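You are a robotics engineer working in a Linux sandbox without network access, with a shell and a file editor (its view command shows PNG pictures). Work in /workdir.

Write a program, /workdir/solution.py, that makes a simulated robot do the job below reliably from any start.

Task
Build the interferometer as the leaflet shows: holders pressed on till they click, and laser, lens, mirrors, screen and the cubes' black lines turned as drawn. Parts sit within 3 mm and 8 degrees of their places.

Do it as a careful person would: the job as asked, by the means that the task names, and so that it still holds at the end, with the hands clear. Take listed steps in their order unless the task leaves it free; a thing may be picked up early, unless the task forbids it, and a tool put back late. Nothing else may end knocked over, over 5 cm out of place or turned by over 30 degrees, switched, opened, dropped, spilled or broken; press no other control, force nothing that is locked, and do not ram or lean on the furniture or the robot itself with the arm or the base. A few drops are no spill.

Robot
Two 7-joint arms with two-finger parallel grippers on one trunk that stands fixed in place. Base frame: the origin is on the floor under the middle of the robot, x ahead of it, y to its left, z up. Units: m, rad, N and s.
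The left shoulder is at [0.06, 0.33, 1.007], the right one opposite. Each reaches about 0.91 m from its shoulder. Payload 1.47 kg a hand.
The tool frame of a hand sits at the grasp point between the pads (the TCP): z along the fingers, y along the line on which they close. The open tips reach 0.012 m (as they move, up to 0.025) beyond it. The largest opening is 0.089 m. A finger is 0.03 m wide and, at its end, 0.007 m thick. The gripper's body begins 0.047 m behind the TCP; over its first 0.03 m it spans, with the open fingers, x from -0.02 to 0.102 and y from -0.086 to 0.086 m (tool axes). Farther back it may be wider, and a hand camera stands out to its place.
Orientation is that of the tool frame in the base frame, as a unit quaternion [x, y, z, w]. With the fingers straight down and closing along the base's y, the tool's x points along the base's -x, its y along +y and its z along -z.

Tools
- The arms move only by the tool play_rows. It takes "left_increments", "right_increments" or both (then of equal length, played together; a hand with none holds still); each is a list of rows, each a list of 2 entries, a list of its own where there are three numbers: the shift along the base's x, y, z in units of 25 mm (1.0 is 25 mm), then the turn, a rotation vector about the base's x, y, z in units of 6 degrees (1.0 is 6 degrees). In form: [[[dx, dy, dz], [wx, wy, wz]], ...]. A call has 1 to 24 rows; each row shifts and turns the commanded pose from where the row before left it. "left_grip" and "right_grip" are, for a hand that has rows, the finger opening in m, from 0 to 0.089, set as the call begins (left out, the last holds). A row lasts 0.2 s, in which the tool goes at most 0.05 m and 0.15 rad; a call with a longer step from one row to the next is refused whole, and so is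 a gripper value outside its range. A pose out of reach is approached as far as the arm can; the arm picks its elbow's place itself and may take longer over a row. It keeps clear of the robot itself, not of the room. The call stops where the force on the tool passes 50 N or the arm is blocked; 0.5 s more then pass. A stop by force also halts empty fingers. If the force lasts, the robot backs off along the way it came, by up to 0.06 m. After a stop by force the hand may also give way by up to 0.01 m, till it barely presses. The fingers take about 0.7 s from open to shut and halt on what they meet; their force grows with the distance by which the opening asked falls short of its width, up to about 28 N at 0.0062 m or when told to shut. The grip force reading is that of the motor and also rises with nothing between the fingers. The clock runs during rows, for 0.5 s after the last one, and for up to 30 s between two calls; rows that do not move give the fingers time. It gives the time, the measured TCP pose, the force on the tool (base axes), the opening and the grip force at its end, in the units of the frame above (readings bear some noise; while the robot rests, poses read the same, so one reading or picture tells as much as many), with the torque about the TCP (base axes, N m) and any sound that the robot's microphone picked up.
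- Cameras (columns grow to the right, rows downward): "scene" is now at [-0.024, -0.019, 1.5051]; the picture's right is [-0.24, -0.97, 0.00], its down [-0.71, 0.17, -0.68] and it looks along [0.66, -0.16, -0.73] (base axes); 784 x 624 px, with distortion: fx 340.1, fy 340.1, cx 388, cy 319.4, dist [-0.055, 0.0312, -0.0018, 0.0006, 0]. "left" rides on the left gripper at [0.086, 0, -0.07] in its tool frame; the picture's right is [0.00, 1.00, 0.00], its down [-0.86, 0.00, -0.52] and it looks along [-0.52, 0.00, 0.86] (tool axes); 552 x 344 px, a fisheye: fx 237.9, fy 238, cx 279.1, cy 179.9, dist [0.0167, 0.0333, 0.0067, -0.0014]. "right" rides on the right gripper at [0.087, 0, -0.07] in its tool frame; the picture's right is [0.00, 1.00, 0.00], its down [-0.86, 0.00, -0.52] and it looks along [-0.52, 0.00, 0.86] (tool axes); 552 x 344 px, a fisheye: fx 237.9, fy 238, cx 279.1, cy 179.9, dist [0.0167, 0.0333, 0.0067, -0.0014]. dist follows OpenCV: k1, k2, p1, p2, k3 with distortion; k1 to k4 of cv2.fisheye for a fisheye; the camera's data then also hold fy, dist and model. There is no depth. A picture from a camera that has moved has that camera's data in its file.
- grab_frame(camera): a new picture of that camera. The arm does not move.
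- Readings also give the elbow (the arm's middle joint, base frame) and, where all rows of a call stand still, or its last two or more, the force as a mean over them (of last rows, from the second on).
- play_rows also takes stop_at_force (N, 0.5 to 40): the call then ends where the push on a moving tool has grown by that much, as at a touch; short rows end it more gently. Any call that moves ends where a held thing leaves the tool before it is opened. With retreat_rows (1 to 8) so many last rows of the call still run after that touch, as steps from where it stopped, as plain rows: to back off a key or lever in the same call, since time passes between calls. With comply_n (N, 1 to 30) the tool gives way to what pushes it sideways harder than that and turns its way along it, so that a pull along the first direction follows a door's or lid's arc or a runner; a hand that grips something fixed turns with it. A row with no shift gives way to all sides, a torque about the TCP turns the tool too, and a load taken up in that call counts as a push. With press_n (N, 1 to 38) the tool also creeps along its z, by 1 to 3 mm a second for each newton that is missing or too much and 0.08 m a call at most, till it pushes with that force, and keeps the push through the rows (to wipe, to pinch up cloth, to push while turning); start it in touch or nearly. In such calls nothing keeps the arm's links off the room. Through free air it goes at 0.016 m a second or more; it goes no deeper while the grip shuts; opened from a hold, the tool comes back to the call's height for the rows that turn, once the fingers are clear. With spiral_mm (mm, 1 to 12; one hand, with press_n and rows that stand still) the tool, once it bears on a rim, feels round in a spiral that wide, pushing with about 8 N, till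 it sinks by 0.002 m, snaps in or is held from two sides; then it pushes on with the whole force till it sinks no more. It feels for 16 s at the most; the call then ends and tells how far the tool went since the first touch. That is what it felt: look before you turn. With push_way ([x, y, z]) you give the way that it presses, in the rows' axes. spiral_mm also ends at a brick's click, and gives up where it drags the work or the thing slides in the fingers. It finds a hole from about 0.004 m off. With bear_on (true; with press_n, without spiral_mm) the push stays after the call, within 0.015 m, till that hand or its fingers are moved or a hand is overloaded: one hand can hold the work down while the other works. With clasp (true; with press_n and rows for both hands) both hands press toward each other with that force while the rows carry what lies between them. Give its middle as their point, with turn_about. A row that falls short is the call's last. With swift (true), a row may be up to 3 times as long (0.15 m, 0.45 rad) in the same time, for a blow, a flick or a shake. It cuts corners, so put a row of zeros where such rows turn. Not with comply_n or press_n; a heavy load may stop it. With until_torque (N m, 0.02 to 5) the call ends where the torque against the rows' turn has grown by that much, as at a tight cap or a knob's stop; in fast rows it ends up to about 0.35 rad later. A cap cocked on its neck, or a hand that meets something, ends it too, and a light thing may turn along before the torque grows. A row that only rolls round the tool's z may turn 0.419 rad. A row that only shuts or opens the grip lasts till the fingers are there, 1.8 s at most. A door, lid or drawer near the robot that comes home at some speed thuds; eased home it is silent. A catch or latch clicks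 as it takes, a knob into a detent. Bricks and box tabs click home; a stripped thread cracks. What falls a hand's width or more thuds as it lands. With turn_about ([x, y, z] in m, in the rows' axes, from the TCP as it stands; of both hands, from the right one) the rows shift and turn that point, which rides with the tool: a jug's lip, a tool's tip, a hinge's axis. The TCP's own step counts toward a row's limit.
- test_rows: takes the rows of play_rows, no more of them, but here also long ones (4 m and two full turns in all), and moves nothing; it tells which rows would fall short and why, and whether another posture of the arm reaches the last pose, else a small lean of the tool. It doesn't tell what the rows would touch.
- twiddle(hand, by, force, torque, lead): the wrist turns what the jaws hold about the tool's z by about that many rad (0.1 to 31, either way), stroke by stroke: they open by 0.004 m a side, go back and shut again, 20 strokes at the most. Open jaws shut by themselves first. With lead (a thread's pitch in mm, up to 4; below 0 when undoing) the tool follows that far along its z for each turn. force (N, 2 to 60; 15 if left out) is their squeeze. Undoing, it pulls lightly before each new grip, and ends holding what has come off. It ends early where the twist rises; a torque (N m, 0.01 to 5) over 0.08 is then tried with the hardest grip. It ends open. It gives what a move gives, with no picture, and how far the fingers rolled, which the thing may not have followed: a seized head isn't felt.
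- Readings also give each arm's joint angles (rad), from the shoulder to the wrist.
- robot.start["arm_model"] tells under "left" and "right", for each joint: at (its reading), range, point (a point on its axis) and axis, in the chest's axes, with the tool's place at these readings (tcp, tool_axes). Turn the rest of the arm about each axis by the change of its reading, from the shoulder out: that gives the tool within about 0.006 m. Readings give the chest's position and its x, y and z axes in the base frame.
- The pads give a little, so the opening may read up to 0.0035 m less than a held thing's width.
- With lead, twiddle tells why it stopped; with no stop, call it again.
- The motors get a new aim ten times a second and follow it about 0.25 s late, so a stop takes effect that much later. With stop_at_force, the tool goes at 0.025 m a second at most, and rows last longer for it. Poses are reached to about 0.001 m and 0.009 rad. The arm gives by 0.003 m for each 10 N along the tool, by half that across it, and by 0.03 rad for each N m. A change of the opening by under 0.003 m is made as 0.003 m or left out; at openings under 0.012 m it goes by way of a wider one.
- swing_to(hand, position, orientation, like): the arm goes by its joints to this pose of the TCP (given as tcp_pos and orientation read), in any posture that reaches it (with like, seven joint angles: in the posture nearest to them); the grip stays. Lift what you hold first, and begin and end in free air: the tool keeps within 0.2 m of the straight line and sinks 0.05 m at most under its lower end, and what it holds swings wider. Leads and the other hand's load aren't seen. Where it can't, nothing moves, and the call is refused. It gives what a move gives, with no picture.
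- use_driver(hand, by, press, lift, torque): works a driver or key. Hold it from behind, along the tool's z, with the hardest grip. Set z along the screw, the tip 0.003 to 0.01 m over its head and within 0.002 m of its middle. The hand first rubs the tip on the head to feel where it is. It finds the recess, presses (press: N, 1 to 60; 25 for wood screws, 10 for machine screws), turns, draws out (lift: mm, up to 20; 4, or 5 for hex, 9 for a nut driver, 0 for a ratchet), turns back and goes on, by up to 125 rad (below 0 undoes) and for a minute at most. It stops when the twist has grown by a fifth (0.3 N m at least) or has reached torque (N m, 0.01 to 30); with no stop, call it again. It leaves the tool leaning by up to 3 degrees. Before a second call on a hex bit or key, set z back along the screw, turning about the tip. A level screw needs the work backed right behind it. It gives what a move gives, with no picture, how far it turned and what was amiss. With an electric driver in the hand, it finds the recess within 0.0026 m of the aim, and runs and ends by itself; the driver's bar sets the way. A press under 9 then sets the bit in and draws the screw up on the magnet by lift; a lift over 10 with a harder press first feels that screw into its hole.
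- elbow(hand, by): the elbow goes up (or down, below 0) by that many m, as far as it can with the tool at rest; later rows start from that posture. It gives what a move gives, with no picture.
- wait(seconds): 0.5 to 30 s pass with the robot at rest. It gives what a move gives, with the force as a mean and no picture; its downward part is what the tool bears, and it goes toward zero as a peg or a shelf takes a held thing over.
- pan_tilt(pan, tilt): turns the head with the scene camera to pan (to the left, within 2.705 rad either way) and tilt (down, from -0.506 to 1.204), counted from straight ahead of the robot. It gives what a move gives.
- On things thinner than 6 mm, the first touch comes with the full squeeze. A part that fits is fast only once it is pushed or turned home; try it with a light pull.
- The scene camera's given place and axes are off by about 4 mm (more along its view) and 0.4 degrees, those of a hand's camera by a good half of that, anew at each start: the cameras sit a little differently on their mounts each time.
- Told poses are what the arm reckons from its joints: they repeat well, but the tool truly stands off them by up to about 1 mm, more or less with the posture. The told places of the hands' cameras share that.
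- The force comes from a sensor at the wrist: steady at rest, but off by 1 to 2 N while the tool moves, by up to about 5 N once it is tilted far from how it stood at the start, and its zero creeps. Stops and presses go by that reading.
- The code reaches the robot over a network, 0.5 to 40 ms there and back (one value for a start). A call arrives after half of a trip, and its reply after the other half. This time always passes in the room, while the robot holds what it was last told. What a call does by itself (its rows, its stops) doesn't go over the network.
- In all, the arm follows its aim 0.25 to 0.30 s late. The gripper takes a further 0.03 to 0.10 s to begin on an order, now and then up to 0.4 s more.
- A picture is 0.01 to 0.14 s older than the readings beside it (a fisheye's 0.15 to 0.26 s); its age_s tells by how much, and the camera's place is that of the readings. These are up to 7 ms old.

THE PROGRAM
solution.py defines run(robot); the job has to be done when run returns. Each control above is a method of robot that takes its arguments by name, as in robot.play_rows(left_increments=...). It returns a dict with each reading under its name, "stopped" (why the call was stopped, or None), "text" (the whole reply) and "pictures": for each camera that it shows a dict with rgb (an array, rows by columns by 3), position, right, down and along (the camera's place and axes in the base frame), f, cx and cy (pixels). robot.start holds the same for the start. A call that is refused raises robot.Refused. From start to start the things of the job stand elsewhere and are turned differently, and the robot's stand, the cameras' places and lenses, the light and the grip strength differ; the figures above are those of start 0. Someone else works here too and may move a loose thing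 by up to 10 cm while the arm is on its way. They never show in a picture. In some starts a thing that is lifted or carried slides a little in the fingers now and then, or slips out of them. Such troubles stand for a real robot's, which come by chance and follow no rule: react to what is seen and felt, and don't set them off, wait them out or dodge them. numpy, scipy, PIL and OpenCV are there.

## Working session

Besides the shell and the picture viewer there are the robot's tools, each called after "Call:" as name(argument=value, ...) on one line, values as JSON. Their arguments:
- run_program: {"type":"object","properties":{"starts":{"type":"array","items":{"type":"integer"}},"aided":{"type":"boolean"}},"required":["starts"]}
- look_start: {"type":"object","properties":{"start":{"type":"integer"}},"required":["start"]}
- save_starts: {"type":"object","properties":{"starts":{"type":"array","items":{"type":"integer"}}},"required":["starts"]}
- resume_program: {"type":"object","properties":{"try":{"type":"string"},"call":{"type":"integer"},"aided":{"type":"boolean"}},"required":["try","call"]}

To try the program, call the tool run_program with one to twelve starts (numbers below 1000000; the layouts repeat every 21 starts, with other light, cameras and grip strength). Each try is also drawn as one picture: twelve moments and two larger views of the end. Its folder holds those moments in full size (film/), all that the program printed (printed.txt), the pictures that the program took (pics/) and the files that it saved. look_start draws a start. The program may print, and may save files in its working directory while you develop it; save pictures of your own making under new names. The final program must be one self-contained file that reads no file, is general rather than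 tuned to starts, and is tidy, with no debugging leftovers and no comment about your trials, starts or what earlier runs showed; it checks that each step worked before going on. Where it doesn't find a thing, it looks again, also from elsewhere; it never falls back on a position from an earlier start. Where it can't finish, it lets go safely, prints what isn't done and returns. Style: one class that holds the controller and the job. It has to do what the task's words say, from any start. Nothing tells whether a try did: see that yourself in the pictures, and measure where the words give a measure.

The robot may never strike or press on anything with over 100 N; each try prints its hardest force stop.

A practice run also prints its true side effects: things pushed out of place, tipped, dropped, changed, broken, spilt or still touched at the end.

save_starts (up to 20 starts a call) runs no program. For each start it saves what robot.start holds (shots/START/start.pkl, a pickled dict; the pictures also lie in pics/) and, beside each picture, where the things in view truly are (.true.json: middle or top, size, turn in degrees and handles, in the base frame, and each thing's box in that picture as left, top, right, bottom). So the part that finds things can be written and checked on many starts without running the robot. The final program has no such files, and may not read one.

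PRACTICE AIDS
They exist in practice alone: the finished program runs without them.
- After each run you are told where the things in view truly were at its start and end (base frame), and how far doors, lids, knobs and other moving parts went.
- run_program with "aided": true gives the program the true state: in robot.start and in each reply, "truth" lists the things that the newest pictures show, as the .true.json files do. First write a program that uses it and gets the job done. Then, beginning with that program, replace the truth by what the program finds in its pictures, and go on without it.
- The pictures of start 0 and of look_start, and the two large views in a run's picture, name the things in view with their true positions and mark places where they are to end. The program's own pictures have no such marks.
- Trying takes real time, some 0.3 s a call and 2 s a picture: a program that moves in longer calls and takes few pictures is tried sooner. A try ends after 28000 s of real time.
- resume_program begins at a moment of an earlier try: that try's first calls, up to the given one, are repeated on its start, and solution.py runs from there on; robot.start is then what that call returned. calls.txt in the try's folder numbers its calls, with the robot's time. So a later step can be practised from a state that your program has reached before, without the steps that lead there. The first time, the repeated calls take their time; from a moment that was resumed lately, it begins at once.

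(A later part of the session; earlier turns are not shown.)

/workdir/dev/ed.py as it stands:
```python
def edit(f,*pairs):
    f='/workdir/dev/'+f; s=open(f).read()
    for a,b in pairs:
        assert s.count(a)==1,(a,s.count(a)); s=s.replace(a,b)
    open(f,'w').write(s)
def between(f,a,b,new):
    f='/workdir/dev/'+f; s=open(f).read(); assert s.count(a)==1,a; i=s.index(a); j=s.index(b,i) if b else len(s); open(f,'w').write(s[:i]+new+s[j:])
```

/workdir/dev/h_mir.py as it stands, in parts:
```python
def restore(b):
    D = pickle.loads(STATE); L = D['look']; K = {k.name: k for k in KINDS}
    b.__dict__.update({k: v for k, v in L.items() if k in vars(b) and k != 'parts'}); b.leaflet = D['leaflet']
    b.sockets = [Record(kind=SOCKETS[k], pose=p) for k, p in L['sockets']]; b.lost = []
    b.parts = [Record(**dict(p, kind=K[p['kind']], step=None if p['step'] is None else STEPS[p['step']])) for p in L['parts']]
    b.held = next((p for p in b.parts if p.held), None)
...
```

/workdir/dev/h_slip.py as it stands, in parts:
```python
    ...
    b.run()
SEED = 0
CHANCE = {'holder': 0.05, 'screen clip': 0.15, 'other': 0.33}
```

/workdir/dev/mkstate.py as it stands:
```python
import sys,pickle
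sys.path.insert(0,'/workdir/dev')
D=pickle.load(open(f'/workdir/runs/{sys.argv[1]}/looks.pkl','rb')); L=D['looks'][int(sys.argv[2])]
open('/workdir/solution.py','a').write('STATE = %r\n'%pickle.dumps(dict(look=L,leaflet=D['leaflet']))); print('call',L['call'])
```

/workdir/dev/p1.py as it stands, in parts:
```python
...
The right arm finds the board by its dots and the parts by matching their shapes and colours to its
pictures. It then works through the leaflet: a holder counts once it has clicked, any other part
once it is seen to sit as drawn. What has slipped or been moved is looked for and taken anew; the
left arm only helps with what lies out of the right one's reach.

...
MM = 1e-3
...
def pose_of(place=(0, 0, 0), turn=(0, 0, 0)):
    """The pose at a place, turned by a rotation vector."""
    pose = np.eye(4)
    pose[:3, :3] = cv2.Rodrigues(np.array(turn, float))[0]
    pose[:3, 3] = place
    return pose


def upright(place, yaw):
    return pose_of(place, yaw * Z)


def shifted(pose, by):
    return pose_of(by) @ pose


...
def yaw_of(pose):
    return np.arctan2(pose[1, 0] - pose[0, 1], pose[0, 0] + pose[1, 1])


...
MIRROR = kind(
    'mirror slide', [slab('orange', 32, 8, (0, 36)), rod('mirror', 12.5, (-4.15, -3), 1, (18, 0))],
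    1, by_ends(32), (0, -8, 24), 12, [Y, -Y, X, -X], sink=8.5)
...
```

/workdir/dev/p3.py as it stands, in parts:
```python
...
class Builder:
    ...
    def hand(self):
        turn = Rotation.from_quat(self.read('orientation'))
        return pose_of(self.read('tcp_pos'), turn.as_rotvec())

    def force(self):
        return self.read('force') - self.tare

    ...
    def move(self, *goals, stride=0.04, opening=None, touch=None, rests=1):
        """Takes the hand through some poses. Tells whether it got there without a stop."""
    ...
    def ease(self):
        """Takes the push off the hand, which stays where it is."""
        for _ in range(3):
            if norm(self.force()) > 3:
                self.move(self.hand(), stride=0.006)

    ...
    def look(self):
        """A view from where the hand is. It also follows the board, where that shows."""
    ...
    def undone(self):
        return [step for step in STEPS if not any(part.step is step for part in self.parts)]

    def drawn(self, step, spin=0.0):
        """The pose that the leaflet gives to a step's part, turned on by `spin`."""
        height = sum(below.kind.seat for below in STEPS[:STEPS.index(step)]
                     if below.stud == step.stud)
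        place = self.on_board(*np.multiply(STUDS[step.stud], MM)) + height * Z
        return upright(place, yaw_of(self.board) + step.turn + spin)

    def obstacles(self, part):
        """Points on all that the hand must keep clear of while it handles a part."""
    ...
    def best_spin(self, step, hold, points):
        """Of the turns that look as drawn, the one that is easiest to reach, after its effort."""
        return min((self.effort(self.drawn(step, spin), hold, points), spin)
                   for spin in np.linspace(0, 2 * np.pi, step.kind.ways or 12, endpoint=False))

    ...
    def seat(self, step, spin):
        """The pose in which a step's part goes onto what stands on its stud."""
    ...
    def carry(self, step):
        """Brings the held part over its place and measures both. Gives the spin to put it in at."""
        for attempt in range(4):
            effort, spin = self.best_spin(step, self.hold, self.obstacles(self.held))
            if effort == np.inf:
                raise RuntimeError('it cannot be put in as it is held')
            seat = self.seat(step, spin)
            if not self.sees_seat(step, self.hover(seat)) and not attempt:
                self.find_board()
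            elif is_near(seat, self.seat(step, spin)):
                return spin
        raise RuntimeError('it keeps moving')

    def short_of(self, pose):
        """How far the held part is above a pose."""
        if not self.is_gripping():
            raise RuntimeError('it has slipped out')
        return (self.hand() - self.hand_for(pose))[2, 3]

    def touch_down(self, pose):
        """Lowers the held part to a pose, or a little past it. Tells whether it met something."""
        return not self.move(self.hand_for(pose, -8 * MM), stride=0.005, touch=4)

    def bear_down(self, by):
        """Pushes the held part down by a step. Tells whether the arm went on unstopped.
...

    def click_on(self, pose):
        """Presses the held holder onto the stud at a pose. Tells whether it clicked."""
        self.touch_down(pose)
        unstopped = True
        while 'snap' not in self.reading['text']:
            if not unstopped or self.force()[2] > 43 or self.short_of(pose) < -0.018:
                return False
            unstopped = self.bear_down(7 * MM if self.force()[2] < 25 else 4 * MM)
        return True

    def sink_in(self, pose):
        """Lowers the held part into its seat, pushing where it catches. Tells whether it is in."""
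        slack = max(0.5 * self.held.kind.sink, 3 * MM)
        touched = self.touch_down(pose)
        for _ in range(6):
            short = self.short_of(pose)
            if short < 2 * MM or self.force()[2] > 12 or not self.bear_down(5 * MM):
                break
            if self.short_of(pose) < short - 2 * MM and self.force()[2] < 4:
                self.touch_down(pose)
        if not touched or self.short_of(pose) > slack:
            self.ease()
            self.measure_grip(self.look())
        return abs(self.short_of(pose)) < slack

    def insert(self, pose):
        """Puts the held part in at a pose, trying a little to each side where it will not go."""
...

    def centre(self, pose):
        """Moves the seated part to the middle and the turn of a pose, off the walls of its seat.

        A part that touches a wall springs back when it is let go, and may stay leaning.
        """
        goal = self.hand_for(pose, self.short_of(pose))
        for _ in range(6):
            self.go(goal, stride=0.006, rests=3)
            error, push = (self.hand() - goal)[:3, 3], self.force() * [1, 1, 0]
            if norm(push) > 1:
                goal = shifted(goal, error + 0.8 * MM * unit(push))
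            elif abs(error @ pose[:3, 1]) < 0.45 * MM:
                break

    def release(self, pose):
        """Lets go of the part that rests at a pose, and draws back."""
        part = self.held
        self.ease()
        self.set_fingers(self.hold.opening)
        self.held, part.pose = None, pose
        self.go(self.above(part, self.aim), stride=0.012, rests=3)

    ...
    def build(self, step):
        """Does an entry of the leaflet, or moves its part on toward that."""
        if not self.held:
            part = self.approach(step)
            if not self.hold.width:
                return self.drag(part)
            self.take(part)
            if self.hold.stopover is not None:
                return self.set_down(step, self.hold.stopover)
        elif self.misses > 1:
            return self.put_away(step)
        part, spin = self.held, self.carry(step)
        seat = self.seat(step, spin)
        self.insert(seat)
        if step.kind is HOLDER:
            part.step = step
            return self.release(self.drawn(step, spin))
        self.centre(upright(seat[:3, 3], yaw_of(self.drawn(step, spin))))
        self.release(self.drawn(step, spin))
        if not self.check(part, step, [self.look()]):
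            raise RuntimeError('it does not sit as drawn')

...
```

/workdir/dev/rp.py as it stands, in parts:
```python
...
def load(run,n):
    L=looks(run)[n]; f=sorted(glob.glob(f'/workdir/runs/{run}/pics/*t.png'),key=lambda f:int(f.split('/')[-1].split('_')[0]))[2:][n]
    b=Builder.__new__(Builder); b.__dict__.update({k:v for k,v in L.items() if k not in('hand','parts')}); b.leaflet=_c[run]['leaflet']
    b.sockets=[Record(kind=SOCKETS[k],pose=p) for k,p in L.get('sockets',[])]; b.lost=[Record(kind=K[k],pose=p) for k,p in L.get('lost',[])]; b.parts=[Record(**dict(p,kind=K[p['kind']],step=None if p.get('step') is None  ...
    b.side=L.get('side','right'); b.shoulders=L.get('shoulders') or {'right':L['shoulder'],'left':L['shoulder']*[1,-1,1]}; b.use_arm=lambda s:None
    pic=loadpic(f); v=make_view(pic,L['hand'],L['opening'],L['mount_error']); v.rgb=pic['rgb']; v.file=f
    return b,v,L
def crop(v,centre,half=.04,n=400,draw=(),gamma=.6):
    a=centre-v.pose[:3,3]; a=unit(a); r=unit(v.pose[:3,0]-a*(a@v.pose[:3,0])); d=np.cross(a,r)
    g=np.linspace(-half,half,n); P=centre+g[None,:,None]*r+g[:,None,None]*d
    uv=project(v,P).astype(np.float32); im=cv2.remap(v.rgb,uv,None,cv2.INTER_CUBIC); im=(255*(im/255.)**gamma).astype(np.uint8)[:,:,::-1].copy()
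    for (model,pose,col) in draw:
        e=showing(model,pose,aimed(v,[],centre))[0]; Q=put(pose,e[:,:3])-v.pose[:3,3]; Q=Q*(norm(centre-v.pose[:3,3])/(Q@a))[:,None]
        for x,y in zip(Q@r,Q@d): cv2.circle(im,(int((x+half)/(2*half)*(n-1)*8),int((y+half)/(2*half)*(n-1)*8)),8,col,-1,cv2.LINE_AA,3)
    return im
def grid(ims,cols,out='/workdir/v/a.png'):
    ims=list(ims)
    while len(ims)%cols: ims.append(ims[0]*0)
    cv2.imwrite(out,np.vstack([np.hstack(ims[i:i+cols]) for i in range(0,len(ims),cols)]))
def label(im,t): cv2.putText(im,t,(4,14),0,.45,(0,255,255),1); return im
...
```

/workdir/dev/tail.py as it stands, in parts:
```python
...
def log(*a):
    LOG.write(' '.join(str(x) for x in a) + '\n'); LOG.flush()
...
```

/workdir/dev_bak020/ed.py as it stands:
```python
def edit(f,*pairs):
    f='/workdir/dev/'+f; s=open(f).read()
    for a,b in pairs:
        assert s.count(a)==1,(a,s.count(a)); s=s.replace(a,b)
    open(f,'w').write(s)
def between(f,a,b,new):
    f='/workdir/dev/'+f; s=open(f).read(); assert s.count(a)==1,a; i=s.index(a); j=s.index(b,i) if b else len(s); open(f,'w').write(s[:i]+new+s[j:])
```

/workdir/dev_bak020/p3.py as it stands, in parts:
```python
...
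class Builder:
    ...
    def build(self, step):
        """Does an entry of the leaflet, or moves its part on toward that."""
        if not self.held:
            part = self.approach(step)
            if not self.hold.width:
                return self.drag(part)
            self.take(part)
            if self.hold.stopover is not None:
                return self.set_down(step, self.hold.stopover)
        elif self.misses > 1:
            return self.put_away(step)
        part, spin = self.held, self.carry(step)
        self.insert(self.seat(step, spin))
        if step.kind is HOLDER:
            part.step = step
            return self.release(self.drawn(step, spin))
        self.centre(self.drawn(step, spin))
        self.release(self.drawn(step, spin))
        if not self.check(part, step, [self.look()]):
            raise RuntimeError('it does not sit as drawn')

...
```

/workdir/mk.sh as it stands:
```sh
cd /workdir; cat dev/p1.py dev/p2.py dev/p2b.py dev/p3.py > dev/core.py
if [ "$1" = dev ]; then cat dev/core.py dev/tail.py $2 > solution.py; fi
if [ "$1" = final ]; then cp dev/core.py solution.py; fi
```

```bash
cd /workdir/dev && python3 - <<'E'
from ed import *
between('p3.py','    def click_on(self, pose):','    def sink_in','''    def is_fast(self, pose):
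        """Whether the held part is down at a pose and withstands a light pull there."""
        self.ease()
        return self.short_of(pose) < 4 * MM and not self.move(
            shifted(self.hand(), 0.012 * Z), stride=0.003, touch=4)

    def click_on(self, pose):
        """Presses the held holder onto the stud at a pose. Tells whether it clicked, or is fast."""
        self.touch_down(pose)
        unstopped = True
        while 'snap' not in self.reading['text']:
            if not unstopped or self.force()[2] > 43 or self.short_of(pose) < -0.018:
                return self.is_fast(pose)
            unstopped = self.bear_down(7 * MM if self.force()[2] < 25 else 4 * MM)
        return True

''')
edit('p3.py',('''    def centre(self, pose):
        """Moves the seated part to the middle and the turn of a pose, off the walls of its seat.

        A part that touches a wall springs back when it is let go, and may stay leaning.
        """
''','''    def centre(self, step, spin):
        """Turns the seated part as drawn, and moves it off the walls of its seat.

        A part that touches a wall springs back when it is let go, and may stay leaning. A mirror
        is drawn forward a little, which rights its mount: that is heavy at the back.
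        """
        pose = upright(self.seat(step, spin)[:3, 3], yaw_of(self.drawn(step, spin)))
        if step.kind is MIRROR:
            pose = self.drawn(step, spin) @ pose_of(-2 * MM * Y)
'''),
('''        seat = self.seat(step, spin)
        self.insert(seat)
''','''        self.insert(self.seat(step, spin))
'''),
("self.centre(upright(seat[:3, 3], yaw_of(self.drawn(step, spin))))","self.centre(step, spin)"))
edit('p1.py',('''It then works through the leaflet: a holder counts once it has clicked, any other part
once it is seen to sit as drawn. What has slipped or been moved is looked for and taken anew; the
left arm only helps with what lies out of the right one's reach.''','''It then works through the leaflet: a holder counts once it has clicked or withstands a
pull, any other part once it is seen to sit as drawn. What has slipped or been moved is looked for
and taken anew; the left arm only helps with what lies out of the right one's reach.'''))
E
cd /workdir; sed -n '1,7p' dev/h_mir.py > dev/restore.py; cat dev/restore.py - > dev/h_pull.py <<'E'
def harness(b):
    restore(b); step = b.undone()[0]; part = b.held
    spin = b.best_spin(step, b.hold, b.obstacles(part))[1]
    b.aim = shifted(b.hand(), np.array([-3.9, 0.2, -20]) * MM); g = b.drawn(step, spin)
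    b.touch_down = lambda p: None
    print(b.click_on(g)); part.step = step; b.release(g); b.look()
E
sh mk.sh dev dev/h_pull.py; python3 dev/mkstate.py 031_start2220 10; python3 dev/lint.py
```

```text
call 29
unused globals []
unknown attrs set() unused set()
long lines []
```

Call:
resume_program(try="031_start2220", call=35)

```text
start 2220: the program ran to its end; ended at 102 s after 11 calls; force stops 0; side effects: none; picture: runs/034_start2220/film.png
truly, at the start (base frame, m): breadboard middle [0.702, -0.244, 0.752], turned -103.0 degrees; laser cradle middle [0.719, 0.055, 0.773], turned -93.0 degrees; lens post middle [0.714, -0.035, 0.785], turned -93.0 degrees; cube table middle [0.57, -0.027, 0.773], turned -93.0 degrees; kinematic mount middle [0.652, -0.031, 0.783], turned -93.0 degrees; kinematic mount middle [0.657, 0.058, 0.783], turned -93.0 degrees; cube table middle [0.786, -0.038, 0.773], turned -93.0 degrees; screen clip middle [0.575, 0.063, 0.775], turned -93.0 degrees; laser module middle [0.506, -0.32, 0.752], turned -116.0 degrees; beam splitter cube middle [0.538, -0.156, 0.752], turned -96.0 degrees; mirror slide middle [0.557, -0.594, 0.763], turned -93.0 degrees; beam splitter cube middle [0.52, -0.255, 0.752], turned -73.0 degrees; mirror slide middle [0.622, -0.598, 0.763], turned -93.0 degrees; viewing screen middle [0.687, -0.601, 0.77], turned -93.0 degrees; click-on post holder middle [0.503, -0.45, 0.761], turned -62.0 degrees; click-on post holder middle [0.591, -0.461, 0.761], turned -97.0 degrees
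truly, at the end (base frame, m): breadboard middle [0.702, -0.244, 0.752], turned -103.0 degrees; laser cradle middle [0.719, 0.055, 0.773], turned -93.0 degrees; lens post middle [0.714, -0.035, 0.785], turned -93.0 degrees; cube table middle [0.57, -0.027, 0.773], turned -93.0 degrees; kinematic mount middle [0.652, -0.031, 0.783], turned -93.0 degrees; kinematic mount middle [0.657, 0.058, 0.783], turned -93.0 degrees; cube table middle [0.786, -0.038, 0.773], turned -93.0 degrees; screen clip middle [0.575, 0.063, 0.775], turned -93.0 degrees; laser module middle [0.506, -0.32, 0.752], turned -116.0 degrees; beam splitter cube middle [0.538, -0.156, 0.752], turned -96.0 degrees; mirror slide middle [0.557, -0.594, 0.763], turned -93.0 degrees; beam splitter cube middle [0.52, -0.255, 0.752], turned -73.0 degrees; mirror slide middle [0.622, -0.598, 0.763], turned -93.0 degrees; viewing screen middle [0.687, -0.601, 0.77], turned -93.0 degrees; click-on post holder middle [0.503, -0.45, 0.761], turned -62.0 degrees; click-on post holder middle [0.591, -0.461, 0.761], turned -97.0 degrees
True
real 19 s, cpu 1 s, calls 11
```

```bash
cd /workdir && cat runs/034_start2220/log.txt | sed 's/ Q \[[^]]*\]//' | cut -c1-200
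```

```text
  #1 t91 3 [743.7 -370.4 789.6] e [3.8 -0.2 19.9] F [-1.4 -0.1 28.8] M [0.09 0.13 0.04] w25.6     
  #2 t92 3 [743.7 -370.4 789.5] e [5.7 -0.2 26.8] F [-2.9 -0.6 33.1] M [0.14 0.19 0.07] w25.6     
  #3 t93 3 [743.6 -370.5 789.5] e [7.0 -0.3 30.8] F [-1.4 -0.2 36.5] M [0.11 0.17 0.04] w25.6     
  #4 t94 3 [743.6 -370.5 789.4] e [8.5 -0.3 34.7] F [-3.2 0.5 3.2] M [0.10 0.09 0.00] w25.6  stopped in row 3 (right hand): the arm was blocked   
  #5 t96 2 [743.6 -370.5 789.5] e [0.0 0.0 0.1] F [-2.8 0.4 2.5] M [0.14 0.09 -0.06] w25.6     
  #6 t96 2 [743.6 -370.5 789.5] e [0.0 0.0 0.1] F [-3.0 0.7 2.5] M [0.01 0.08 0.03] w25.6     
  #7 t97 2 [743.6 -370.5 789.5] e [0.0 0.0 0.0] F [-2.8 0.4 2.3] M [0.15 0.13 0.12] w25.6     
  #8 t99 6 [743.7 -370.5 789.5] e [0.1 0.0 0.0] F [-1.3 0.4 -1.1] M [0.00 0.02 0.06] w25.6 T stopped in row 4 TOUCH   
- release
  #9 t100 3 [744.1 -370.9 789.3] e [0.4 -0.4 -0.2] F [0.0 -0.1 -0.1] M [0.01 -0.01 0.00] w38.7     
  #10 t102 8 [744.3 -370.9 844.8] e [0.6 -0.4 55.3] F [0.0 -0.2 -0.6] M [0.04 -0.03 0.02] w38.7     
  #11 look 0
    board (0.4 0.4 1.0 | 0.2 -0.0 -0.0)
```

```bash
cd /workdir/dev && python3 - <<'E'
from ed import *
edit('p3.py',("shifted(self.hand(), 0.012 * Z), stride=0.003, touch=4)","shifted(self.hand(), 0.015 * Z), stride=0.003, touch=7)"))
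E
cd /workdir; sed -i 's/^SEED = 0/SEED = 5/; s/^CHANCE = .*/CHANCE = {"holder": 0.12, "screen clip": 0.3, "screen": 0.5, "other": 0.25}/' dev/h_slip.py; sh mk.sh dev dev/h_slip.py
```

```text
(no output)
```

Call:
run_program(starts=[76,77,78,79,80,81,82,84])

```text
start 76: the program ran to its end; ended at 1343 s after 591 calls; force stops 0; side effects: none; picture: runs/035_start76/film.png
truly, at the start (base frame, m): breadboard middle [0.748, -0.202, 0.752], turned -94.0 degrees; laser cradle middle [0.728, 0.093, 0.773], turned -91.0 degrees; lens post middle [0.727, 0.003, 0.785], turned -91.0 degrees; cube table middle [0.583, 0.005, 0.773], turned -91.0 degrees; kinematic mount middle [0.665, 0.004, 0.783], turned -91.0 degrees; kinematic mount middle [0.666, 0.094, 0.783], turned -91.0 degrees; cube table middle [0.799, 0.003, 0.773], turned -91.0 degrees; screen clip middle [0.584, 0.095, 0.775], turned -91.0 degrees; laser module middle [0.585, -0.308, 0.752], turned -92.0 degrees; beam splitter cube middle [0.569, -0.117, 0.752], turned -82.0 degrees; mirror slide middle [0.593, -0.562, 0.763], turned -91.0 degrees; beam splitter cube middle [0.539, -0.218, 0.752], turned -95.0 degrees; mirror slide middle [0.658, -0.563, 0.763], turned -91.0 degrees; viewing screen middle [0.723, -0.564, 0.77], turned -91.0 degrees; click-on post holder middle [0.579, -0.405, 0.761], turned -75.0 degrees; click-on post holder middle [0.644, -0.405, 0.761], turned -85.0 degrees
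truly, at the end (base frame, m): breadboard middle [0.748, -0.202, 0.752], turned -94.0 degrees; laser cradle middle [0.68, -0.084, 0.797], turned -95.0 degrees; lens post middle [0.674, -0.159, 0.809], turned -4.0 degrees; cube table middle [0.738, -0.314, 0.797], turned 176.0 degrees; kinematic mount middle [0.657, -0.314, 0.807], turned 131.0 degrees; kinematic mount middle [0.75, -0.234, 0.807], turned -50.0 degrees; cube table middle [0.669, -0.234, 0.797], turned 86.0 degrees; screen clip middle [0.812, -0.32, 0.799], turned -94.0 degrees; laser module middle [0.68, -0.089, 0.832], turned -95.0 degrees; beam splitter cube middle [0.739, -0.314, 0.832], turned -94.0 degrees; mirror slide middle [0.664, -0.308, 0.838], turned 131.0 degrees; beam splitter cube middle [0.668, -0.234, 0.832], turned -94.0 degrees; mirror slide middle [0.743, -0.24, 0.838], turned -50.0 degrees; viewing screen middle [0.813, -0.32, 0.845], turned -94.0 degrees; click-on post holder middle [0.663, -0.308, 0.778], turned -82.0 degrees; click-on post holder middle [0.743, -0.239, 0.778], turned -60.0 degrees

start 77: the program ran to its end; ended at 3845 s after 1433 calls; force stops 0; side effects: none; picture: runs/035_start77/film.png
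truly, at the start (base frame, m): breadboard middle [0.742, -0.25, 0.752], turned -98.0 degrees; laser cradle middle [0.737, 0.058, 0.773], turned -93.0 degrees; lens post middle [0.732, -0.032, 0.785], turned -93.0 degrees; cube table middle [0.588, -0.024, 0.773], turned -93.0 degrees; kinematic mount middle [0.67, -0.028, 0.783], turned -93.0 degrees; kinematic mount middle [0.675, 0.061, 0.783], turned -93.0 degrees; cube table middle [0.804, -0.036, 0.773], turned -93.0 degrees; screen clip middle [0.593, 0.066, 0.775], turned -93.0 degrees; laser module middle [0.547, -0.288, 0.752], turned -125.0 degrees; beam splitter cube middle [0.557, -0.082, 0.752], turned -71.0 degrees; mirror slide middle [0.57, -0.591, 0.763], turned -93.0 degrees; beam splitter cube middle [0.584, -0.228, 0.752], turned -97.0 degrees; mirror slide middle [0.635, -0.594, 0.763], turned -93.0 degrees; viewing screen middle [0.7, -0.598, 0.77], turned -93.0 degrees; click-on post holder middle [0.543, -0.424, 0.761], turned -67.0 degrees; click-on post holder middle [0.606, -0.435, 0.761], turned -82.0 degrees
truly, at the end (base frame, m): breadboard middle [0.742, -0.25, 0.752], turned -98.0 degrees; laser cradle middle [0.68, -0.128, 0.797], turned -98.0 degrees; lens post middle [0.67, -0.202, 0.809], turned -8.0 degrees; cube table middle [0.66, -0.276, 0.797], turned -8.0 degrees; kinematic mount middle [0.644, -0.356, 0.807], turned 128.0 degrees; kinematic mount middle [0.741, -0.282, 0.807], turned -53.0 degrees; cube table middle [0.724, -0.361, 0.797], turned -7.0 degrees; screen clip middle [0.799, -0.371, 0.799], turned -97.0 degrees; laser module middle [0.679, -0.132, 0.832], turned -98.0 degrees; beam splitter cube middle [0.536, -0.134, 0.752], turned 31.0 degrees; mirror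 slide middle [0.651, -0.351, 0.838], turned 128.0 degrees; beam splitter cube middle [0.725, -0.361, 0.832], turned -97.0 degrees; mirror slide middle [0.735, -0.287, 0.838], turned -53.0 degrees; viewing screen middle [0.532, -0.125, 0.767], turned -125.0 degrees; click-on post holder middle [0.68, -0.128, 0.778], turned -43.0 degrees; click-on post holder middle [0.66, -0.277, 0.778], turned -64.0 degrees

start 78: the program ran to its end; ended at 1361 s after 635 calls; force stops 0; side effects: none; picture: runs/035_start78/film.png
truly, at the start (base frame, m): breadboard middle [0.702, -0.244, 0.752], turned -103.0 degrees; laser cradle middle [0.719, 0.055, 0.773], turned -93.0 degrees; lens post middle [0.714, -0.035, 0.785], turned -93.0 degrees; cube table middle [0.57, -0.027, 0.773], turned -93.0 degrees; kinematic mount middle [0.652, -0.031, 0.783], turned -93.0 degrees; kinematic mount middle [0.657, 0.058, 0.783], turned -93.0 degrees; cube table middle [0.786, -0.038, 0.773], turned -93.0 degrees; screen clip middle [0.575, 0.063, 0.775], turned -93.0 degrees; laser module middle [0.506, -0.32, 0.752], turned -116.0 degrees; beam splitter cube middle [0.538, -0.156, 0.752], turned -96.0 degrees; mirror slide middle [0.557, -0.594, 0.763], turned -93.0 degrees; beam splitter cube middle [0.52, -0.255, 0.752], turned -73.0 degrees; mirror slide middle [0.622, -0.598, 0.763], turned -93.0 degrees; viewing screen middle [0.687, -0.601, 0.77], turned -93.0 degrees; click-on post holder middle [0.503, -0.45, 0.761], turned -62.0 degrees; click-on post holder middle [0.591, -0.461, 0.761], turned -97.0 degrees
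truly, at the end (base frame, m): breadboard middle [0.702, -0.244, 0.752], turned -103.0 degrees; laser cradle middle [0.653, -0.118, 0.797], turned -103.0 degrees; lens post middle [0.636, -0.191, 0.809], turned -13.0 degrees; cube table middle [0.675, -0.354, 0.797], turned -102.0 degrees; kinematic mount middle [0.7, -0.276, 0.807], turned -58.0 degrees; kinematic mount middle [0.594, -0.342, 0.807], turned 122.0 degrees; cube table middle [0.619, -0.264, 0.797], turned -103.0 degrees; screen clip middle [0.748, -0.37, 0.799], turned -103.0 degrees; laser module middle [0.651, -0.122, 0.832], turned -103.0 degrees; beam splitter cube middle [0.675, -0.353, 0.832], turned -102.0 degrees; mirror slide middle [0.602, -0.337, 0.838], turned -58.0 degrees; beam splitter cube middle [0.619, -0.264, 0.832], turned 77.0 degrees; mirror slide middle [0.693, -0.28, 0.838], turned -58.0 degrees; viewing screen middle [0.748, -0.37, 0.845], turned 129.0 degrees; click-on post holder middle [0.652, -0.118, 0.778], turned -19.0 degrees; click-on post holder middle [0.619, -0.264, 0.778], turned -77.0 degrees

start 79: the program ran to its end; ended at 6132 s after 1748 calls; force stops 0; side effects: mz screen on the floor; picture: runs/035_start79/film.png
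truly, at the start (base frame, m): breadboard middle [0.691, -0.275, 0.752], turned -100.0 degrees; laser cradle middle [0.721, 0.015, 0.773], turned -94.0 degrees; lens post middle [0.714, -0.075, 0.785], turned -94.0 degrees; cube table middle [0.571, -0.064, 0.773], turned -94.0 degrees; kinematic mount middle [0.653, -0.07, 0.783], turned -94.0 degrees; kinematic mount middle [0.659, 0.02, 0.783], turned -94.0 degrees; cube table middle [0.786, -0.08, 0.773], turned -94.0 degrees; screen clip middle [0.578, 0.026, 0.775], turned -94.0 degrees; laser module middle [0.508, -0.332, 0.752], turned -96.0 degrees; beam splitter cube middle [0.523, -0.132, 0.752], turned -107.0 degrees; mirror slide middle [0.543, -0.63, 0.763], turned -94.0 degrees; beam splitter cube middle [0.529, -0.216, 0.752], turned -79.0 degrees; mirror slide middle [0.608, -0.635, 0.763], turned -94.0 degrees; viewing screen middle [0.673, -0.64, 0.77], turned -94.0 degrees; click-on post holder middle [0.522, -0.467, 0.761], turned -69.0 degrees; click-on post holder middle [0.632, -0.475, 0.761], turned -92.0 degrees
truly, at the end (base frame, m): breadboard middle [0.691, -0.275, 0.752], turned -100.0 degrees; laser cradle middle [0.634, -0.151, 0.797], turned -100.0 degrees; lens post middle [0.622, -0.225, 0.809], turned -10.0 degrees; cube table middle [0.609, -0.299, 0.797], turned -10.0 degrees; kinematic mount middle [0.689, -0.307, 0.807], turned -54.0 degrees; kinematic mount middle [0.589, -0.378, 0.807], turned 125.0 degrees; cube table middle [0.67, -0.386, 0.797], turned -9.0 degrees; screen clip middle [0.744, -0.398, 0.799], turned -100.0 degrees; laser module middle [0.633, -0.155, 0.832], turned -100.0 degrees; beam splitter cube middle [0.67, -0.386, 0.832], turned -99.0 degrees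; mirror slide middle [0.596, -0.373, 0.838], turned 125.0 degrees; beam splitter cube middle [0.54, -0.751, 0.752], turned -61.0 degrees; mirror slide middle [0.683, -0.312, 0.838], turned -55.0 degrees; viewing screen middle [0.594, -0.706, 0.025], turned 31.0 degrees; click-on post holder middle [0.622, -0.225, 0.778], turned 24.0 degrees; click-on post holder middle [0.609, -0.299, 0.778], turned -66.0 degrees

start 80: the program ran to its end; ended at 2352 s after 876 calls; force stops 0; side effects: none; picture: runs/035_start80/film.png
truly, at the start (base frame, m): breadboard middle [0.705, -0.262, 0.752], turned -100.0 degrees; laser cradle middle [0.72, 0.037, 0.773], turned -95.0 degrees; lens post middle [0.712, -0.052, 0.785], turned -95.0 degrees; cube table middle [0.568, -0.039, 0.773], turned -95.0 degrees; kinematic mount middle [0.65, -0.047, 0.783], turned -95.0 degrees; kinematic mount middle [0.658, 0.043, 0.783], turned -95.0 degrees; cube table middle [0.783, -0.059, 0.773], turned -95.0 degrees; screen clip middle [0.576, 0.05, 0.775], turned -95.0 degrees; laser module middle [0.524, -0.306, 0.752], turned -101.0 degrees; beam splitter cube middle [0.558, -0.133, 0.752], turned -96.0 degrees; mirror slide middle [0.532, -0.605, 0.763], turned -95.0 degrees; beam splitter cube middle [0.503, -0.202, 0.752], turned -108.0 degrees; mirror slide middle [0.597, -0.611, 0.763], turned -95.0 degrees; viewing screen middle [0.661, -0.617, 0.77], turned -95.0 degrees; click-on post holder middle [0.517, -0.408, 0.761], turned -118.0 degrees; click-on post holder middle [0.568, -0.454, 0.761], turned -98.0 degrees
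truly, at the end (base frame, m): breadboard middle [0.705, -0.262, 0.752], turned -100.0 degrees; laser cradle middle [0.648, -0.139, 0.797], turned -99.0 degrees; lens post middle [0.636, -0.213, 0.809], turned -9.0 degrees; cube table middle [0.623, -0.286, 0.797], turned -10.0 degrees; kinematic mount middle [0.603, -0.366, 0.807], turned 125.0 degrees; kinematic mount middle [0.705, -0.294, 0.807], turned -54.0 degrees; cube table middle [0.684, -0.373, 0.797], turned -10.0 degrees; screen clip middle [0.759, -0.386, 0.799], turned -100.0 degrees; laser module middle [0.647, -0.143, 0.832], turned -99.0 degrees; beam splitter cube middle [0.685, -0.374, 0.832], turned -100.0 degrees; mirror slide middle [0.515, -0.604, 0.753], turned -95.0 degrees; beam splitter cube middle [0.624, -0.286, 0.832], turned -99.0 degrees; mirror slide middle [0.697, -0.298, 0.838], turned -54.0 degrees; viewing screen middle [0.759, -0.386, 0.845], turned -100.0 degrees; click-on post holder middle [0.697, -0.299, 0.778], turned -66.0 degrees; click-on post holder middle [0.685, -0.373, 0.778], turned -113.0 degrees

start 81: the program ran to its end; ended at 2215 s after 1036 calls; force stops 1, the hardest at 55 N; side effects: none; picture: runs/035_start81/film.png
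truly, at the start (base frame, m): breadboard middle [0.719, -0.187, 0.752], turned -97.0 degrees; laser cradle middle [0.71, 0.106, 0.773], turned -89.0 degrees; lens post middle [0.713, 0.016, 0.785], turned -89.0 degrees; cube table middle [0.569, 0.013, 0.773], turned -89.0 degrees; kinematic mount middle [0.651, 0.015, 0.783], turned -89.0 degrees; kinematic mount middle [0.648, 0.105, 0.783], turned -89.0 degrees; cube table middle [0.785, 0.018, 0.773], turned -89.0 degrees; screen clip middle [0.566, 0.103, 0.775], turned -89.0 degrees; laser module middle [0.535, -0.274, 0.752], turned -55.0 degrees; beam splitter cube middle [0.528, -0.061, 0.752], turned -104.0 degrees; mirror slide middle [0.597, -0.554, 0.763], turned -89.0 degrees; beam splitter cube middle [0.525, -0.188, 0.752], turned -64.0 degrees; mirror slide middle [0.662, -0.552, 0.763], turned -89.0 degrees; viewing screen middle [0.727, -0.55, 0.77], turned -89.0 degrees; click-on post holder middle [0.541, -0.403, 0.761], turned -92.0 degrees; click-on post holder middle [0.637, -0.398, 0.761], turned -87.0 degrees
truly, at the end (base frame, m): breadboard middle [0.774, -0.181, 0.752], turned -97.0 degrees; laser cradle middle [0.711, -0.06, 0.797], turned 83.0 degrees; lens post middle [0.702, -0.134, 0.809], turned -7.0 degrees; cube table middle [0.693, -0.209, 0.797], turned -97.0 degrees; kinematic mount middle [0.676, -0.289, 0.807], turned 128.0 degrees; kinematic mount middle [0.774, -0.213, 0.807], turned -52.0 degrees; cube table middle [0.757, -0.293, 0.797], turned -7.0 degrees; screen clip middle [0.831, -0.301, 0.799], turned -97.0 degrees; laser module middle [0.71, -0.065, 0.832], turned -98.0 degrees; beam splitter cube middle [0.757, -0.293, 0.832], turned -97.0 degrees;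 mirror slide middle [0.767, -0.218, 0.838], turned -52.0 degrees; beam splitter cube middle [0.559, -0.348, 0.752], turned 30.0 degrees; mirror slide middle [0.683, -0.283, 0.838], turned 128.0 degrees; viewing screen middle [0.83, -0.301, 0.845], turned 83.0 degrees; click-on post holder middle [0.702, -0.134, 0.778], turned -73.0 degrees; click-on post holder middle [0.693, -0.209, 0.778], turned -63.0 degrees

start 82: the program ran to its end; ended at 1474 s after 685 calls; force stops 0; side effects: mz clip on the floor; picture: runs/035_start82/film.png
truly, at the start (base frame, m): breadboard middle [0.638, -0.353, 0.752], turned -108.0 degrees; laser cradle middle [0.721, -0.056, 0.773], turned -102.0 degrees; lens post middle [0.702, -0.144, 0.785], turned -102.0 degrees; cube table middle [0.561, -0.114, 0.773], turned -102.0 degrees; kinematic mount middle [0.641, -0.131, 0.783], turned -102.0 degrees; kinematic mount middle [0.66, -0.043, 0.783], turned -102.0 degrees; cube table middle [0.772, -0.159, 0.773], turned -102.0 degrees; screen clip middle [0.58, -0.026, 0.775], turned -102.0 degrees; laser module middle [0.479, -0.36, 0.752], turned -102.0 degrees; beam splitter cube middle [0.494, -0.242, 0.752], turned -120.0 degrees; mirror slide middle [0.457, -0.671, 0.763], turned -102.0 degrees; beam splitter cube middle [0.475, -0.282, 0.752], turned -99.0 degrees; mirror slide middle [0.52, -0.685, 0.763], turned -102.0 degrees; viewing screen middle [0.584, -0.699, 0.77], turned -102.0 degrees; click-on post holder middle [0.452, -0.517, 0.761], turned -99.0 degrees; click-on post holder middle [0.528, -0.545, 0.761], turned -110.0 degrees
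truly, at the end (base frame, m): breadboard middle [0.638, -0.353, 0.752], turned -108.0 degrees; laser cradle middle [0.6, -0.222, 0.797], turned 71.0 degrees; lens post middle [0.576, -0.293, 0.809], turned -18.0 degrees; cube table middle [0.553, -0.365, 0.797], turned -18.0 degrees; kinematic mount middle [0.523, -0.44, 0.807], turned 117.0 degrees; kinematic mount middle [0.632, -0.384, 0.807], turned -62.0 degrees; cube table middle [0.602, -0.46, 0.797], turned -108.0 degrees; screen clip middle [0.459, 0.559, 0.006], turned -39.0 degrees; laser module middle [0.598, -0.227, 0.832], turned -109.0 degrees; beam splitter cube middle [0.602, -0.46, 0.832], turned -108.0 degrees; mirror slide middle [0.531, -0.436, 0.838], turned 117.0 degrees; beam splitter cube middle [0.553, -0.365, 0.832], turned -108.0 degrees; mirror slide middle [0.625, -0.388, 0.838], turned -63.0 degrees; viewing screen middle [0.584, -0.699, 0.77], turned -102.0 degrees; click-on post holder middle [0.53, -0.436, 0.778], turned -83.0 degrees; click-on post holder middle [0.553, -0.365, 0.778], turned 138.0 degrees

start 84: the program ran to its end; ended at 2421 s after 1038 calls; force stops 2, the hardest at 50 N; side effects: none; picture: runs/035_start84/film.png
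truly, at the start (base frame, m): breadboard middle [0.693, -0.217, 0.752], turned -93.0 degrees; laser cradle middle [0.728, 0.07, 0.773], turned -92.0 degrees; lens post middle [0.725, -0.02, 0.785], turned -92.0 degrees; cube table middle [0.581, -0.016, 0.773], turned -92.0 degrees; kinematic mount middle [0.663, -0.019, 0.783], turned -92.0 degrees; kinematic mount middle [0.666, 0.071, 0.783], turned -92.0 degrees; cube table middle [0.797, -0.023, 0.773], turned -92.0 degrees; screen clip middle [0.584, 0.074, 0.775], turned -92.0 degrees; laser module middle [0.534, -0.364, 0.752], turned -71.0 degrees; beam splitter cube middle [0.548, -0.116, 0.752], turned -84.0 degrees; mirror slide middle [0.579, -0.583, 0.763], turned -92.0 degrees; beam splitter cube middle [0.542, -0.288, 0.752], turned -84.0 degrees; mirror slide middle [0.644, -0.585, 0.763], turned -92.0 degrees; viewing screen middle [0.709, -0.587, 0.77], turned -92.0 degrees; click-on post holder middle [0.547, -0.431, 0.761], turned -79.0 degrees; click-on post holder middle [0.605, -0.407, 0.761], turned -75.0 degrees
truly, at the end (base frame, m): breadboard middle [0.693, -0.217, 0.752], turned -93.0 degrees; laser cradle middle [0.622, -0.1, 0.797], turned -94.0 degrees; lens post middle [0.618, -0.176, 0.809], turned -4.0 degrees; cube table middle [0.685, -0.329, 0.797], turned -93.0 degrees; kinematic mount middle [0.603, -0.331, 0.807], turned 129.0 degrees; kinematic mount middle [0.695, -0.248, 0.807], turned -47.0 degrees; cube table middle [0.614, -0.251, 0.797], turned -94.0 degrees; screen clip middle [0.759, -0.334, 0.799], turned -93.0 degrees; laser module middle [0.622, -0.106, 0.832], turned -94.0 degrees; beam splitter cube middle [0.685, -0.329, 0.832], turned -93.0 degrees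; mirror slide middle [0.689, -0.255, 0.838], turned -47.0 degrees; beam splitter cube middle [0.603, -0.697, 0.752], turned 23.0 degrees; mirror slide middle [0.609, -0.326, 0.838], turned 129.0 degrees; viewing screen middle [0.76, -0.334, 0.845], turned -93.0 degrees; click-on post holder middle [0.614, -0.25, 0.778], turned -107.0 degrees; click-on post holder middle [0.689, -0.255, 0.778], turned -81.0 degrees
```

```bash
cd /workdir; python3 dev/brief.py -s 035_start81 035_start84 | grep -a "####\|^beams" | sed 's/ P\[[^]]*\]//g; s/ any\.[0-9]*//g; s/stopped in row [0-9]* (right hand)://' | cut -c1-250
```

```text
#### 035_start81
beamspl@second A.75 L5 G(-1.6,9.6|4.8) S.79 C.72
beamspl@firstc A.72 L0 DROP !! dropped
beamspl@firstc found at [522 -188 752] up [-0.00 0.00 -1.00] fi.58 L24 STOPOVER right w25 [554 -139 752] up [-1.0 0.0 0.0] SET_DOWN
beamspl@firstc found at [560 -149 752] up [0.01 0.02 -1.00] fi.80 L66 STOPOVER right w25 [560 -137 752] up [1.0 0.0 0.0] SET_DOWN
beamspl@firstc found at [561 -151 753] up [-0.00 -0.00 -1.00] fi.53 L24 STOPOVER right w25 [554 -139 752] up [0.0 -1.0 0.0] SET_DOWN G(2.3,0.4|4.2)
beamspl@firstc found at [566 -147 752] up [0.03 0.00 -1.00] fi.66 L22 STOPOVER right w25 [560 -177 752] up [1.0 0.0 0.0] SET_DOWN
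beamspl@firstc found at [560 -190 752] up [0.01 -0.01 -1.00] fi.72 L66 STOPOVER right w25 [566 -361 752] up [0.0 -1.0 0.0] SET_DOWN
beamspl@firstc found at [560 -350 752] up [-0.02 0.01 -1.00] fi.73 L25 STOPOVER right w25 [560 -177 752] up [0.0 -1.0 0.0] SET_DOWN
beamspl@firstc found at [560 -189 752] up [0.01 1.00 -0.01] fi.54 L1 STOPOVER right w25 [547 -350 752] up [0.0 1.0 0.0] SET_DOWN
beamspl@firstc found at [562 -350 752] up [-0.02 -0.01 -1.00] fi.68 L65 STOPOVER right w25 [566 -361 752] up [-1.0 0.0 0.0] SET_DOWN
beamspl@firstc found at [560 -350 752] up [0.02 -0.00 -1.00] fi.74 L24 STOPOVER right w25 [560 -177 752] up [0.0 1.0 0.0] SET_DOWN
beamspl@firstc found at [560 -190 752] up [0.01 -0.01 -1.00] fi.74 L66 STOPOVER right w25 [566 -361 752] up [1.0 0.0 0.0] SET_DOWN DROP GIVEN UP beam splitter cube
#### 035_start84
beamspl@firstc A.75 L2 DROP !! dropped
beamspl@firstc found at [593 -296 770] up [-0.00 1.00 0.03] !! none was found that can be taken
beamspl@firstc found at [592 -297 770] up [0.00 -1.00 -0.03] fi.00(1.6,0.3,-10.8|0.3) !! it is not where it was
beamspl@firstc found at [592 -296 770] up [0.01 1.00 0.02] !! none was found that can be taken
beamspl@firstc found at [593 -296 770] up [0.01 -1.00 0.02] !! none was found that can be taken
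beamspl@firstc found at [592 -297 770] up [1.00 0.00 -0.03] fi.00(-0.3,1.5,-10.8|0.3) !! it is not where it was
beamspl@firstc found at [593 -297 770] up [-1.00 -0.02 0.02] fi.39 L6 STOPOVER right w0 [541 -282 769] up [-1.0 -0.0 0.0]
beamspl@firstc found at [546 -295 753] up [0.00 0.00 -1.00] L42 STOPOVER left w25 [620 30 765] up [0.0 0.0 -1.0] SET_DOWN
beamspl@firstc found at [619 29 753] up [0.00 0.00 -1.00] fi.84 L54 STOPOVER right w25 [611 -464 752] up [0.0 1.0 0.0] SET_DOWN
beamspl@firstc found at [600 -471 753] up [-0.00 -0.01 -1.00] fi.76 L42 STOPOVER right w25 [606 -679 752] up [-1.0 0.0 0.0] SET_DOWN
beamspl@firstc found at [601 -690 753] up [-0.00 -0.01 -1.00] fi.88 L66 STOPOVER right w25 [611 -684 752] up [0.0 1.0 0.0] SET_DOWN DROP GIVEN UP beam splitter cube
```

```bash
cd /workdir && for r in 76 77 78 79 80 81 82 84; do echo "$r: $(grep -a '^== \|^DROP' runs/035_start$r/log.txt | tr -d '\n' | sed 's/== /\n/g' | awk -F'DROP' '{k=$1; n[k]++; if(NF>1){d[k]=d[k] ($2~/GIVEN/?"G":"D")}} END{for(k in n) if(n[k]>1) printf "%s x%d%s; ",k,n[k],d[k]}' | sed 's/@[a-z ]* x/ x/g; s/beam splitter //g; s/kinematic //g')"; done
```

```text
76: holder x3; cube table x2D; holder x2D; holder x2D; cube table x2; mirror slide x2; screen x3D; holder x4; 
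77: cube x11G; cube x6D; screen x8D; 
78: cube table x3D; mount x2; mount x2D; mirror slide x3D; screen x8D; 
79: holder x2; mount x6D; mount x2D; cube x8D; screen x8DG; laser x3D; holder x3D; 
80: holder x7; holder x2D; holder x3; holder x5; holder x4; holder x3D; mirror slide x2DG; holder x2; 
81: holder x2; laser cradle x3D; mount x2; mirror slide x2D; cube table x3D; cube x11DG; mirror slide x2; screen x4D; laser x3D; screen clip x2; holder x2D; 
82: holder x3; lens post x2; laser cradle x3D; holder x2D; mount x2; holder x3; holder x2D; screen clip x2DG; holder x2; 
84: holder x3; holder x2; cube table x3D; holder x2D; holder x2; mirror slide x2D; cube table x3D; cube x11DG; mirror slide x5D; laser x5D; holder x2; 
```

```bash
cd /workdir/dev && cat > t71.py <<'E'
from rp import *
import re
run,pre=sys.argv[1],sys.argv[2]; sel=[int(a) for a in sys.argv[3].split(',')]; half=float(sys.argv[4]) if len(sys.argv)>4 else .028
groups=[]; cur=[]; step=''
for l in open(f'/workdir/runs/{run}/log.txt'):
    if l.startswith('=='): step=l[3:]
    m=re.match(r'  #\d+ look (\d+)',l)
    if m: cur.append(int(m[1]))
    m=re.match(r'    anyhow (\S+) at \[(.*?)\] up \[(.*?)\]',l)
    if m and step.startswith(pre): groups.append((cur[-4:],float(m[1]),np.array(m[2].split(),float)*MM,m[3]))
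for i,g in enumerate(groups):
    if i in sel or len(groups)<25: print(i,g[0],g[1],g[2],g[3])
ims=[]
for i in sel:
    ns,s,c,up=groups[i]
    for n in ns: ims.append(label(crop(load(run,n)[1],c,half,260,gamma=.8),f'{i}:{n} {up}'))
grid(ims,4)
E
python3 t71.py 035_start81 beam 0,1,2,3
```

```text
0 [121, 122, 123, 124] 0.67 [ 0.522 -0.188  0.752] -0.00 0.00 -1.00
1 [127, 128, 129, 130] 0.73 [ 0.56  -0.149  0.752] 0.01 0.02 -1.00
2 [133, 134, 135, 136] 0.7 [ 0.561 -0.151  0.753] -0.00 -0.00 -1.00
3 [185, 186, 187, 188] 0.71 [ 0.566 -0.147  0.752] 0.03 0.00 -1.00
4 [191, 192, 193, 194] 0.68 [ 0.56  -0.19   0.752] 0.01 -0.01 -1.00
5 [197, 198, 199, 200] 0.73 [ 0.56  -0.35   0.752] -0.02 0.01 -1.00
6 [203, 204, 205, 206] 0.65 [ 0.56  -0.189  0.752] 0.01 1.00 -0.01
7 [209, 210, 211, 212] 0.67 [ 0.562 -0.35   0.752] -0.02 -0.01 -1.00
8 [215, 216, 217, 218] 0.72 [ 0.56  -0.35   0.752] 0.02 -0.00 -1.00
9 [221, 222, 223, 224] 0.66 [ 0.56  -0.19   0.752] 0.01 -0.01 -1.00
```

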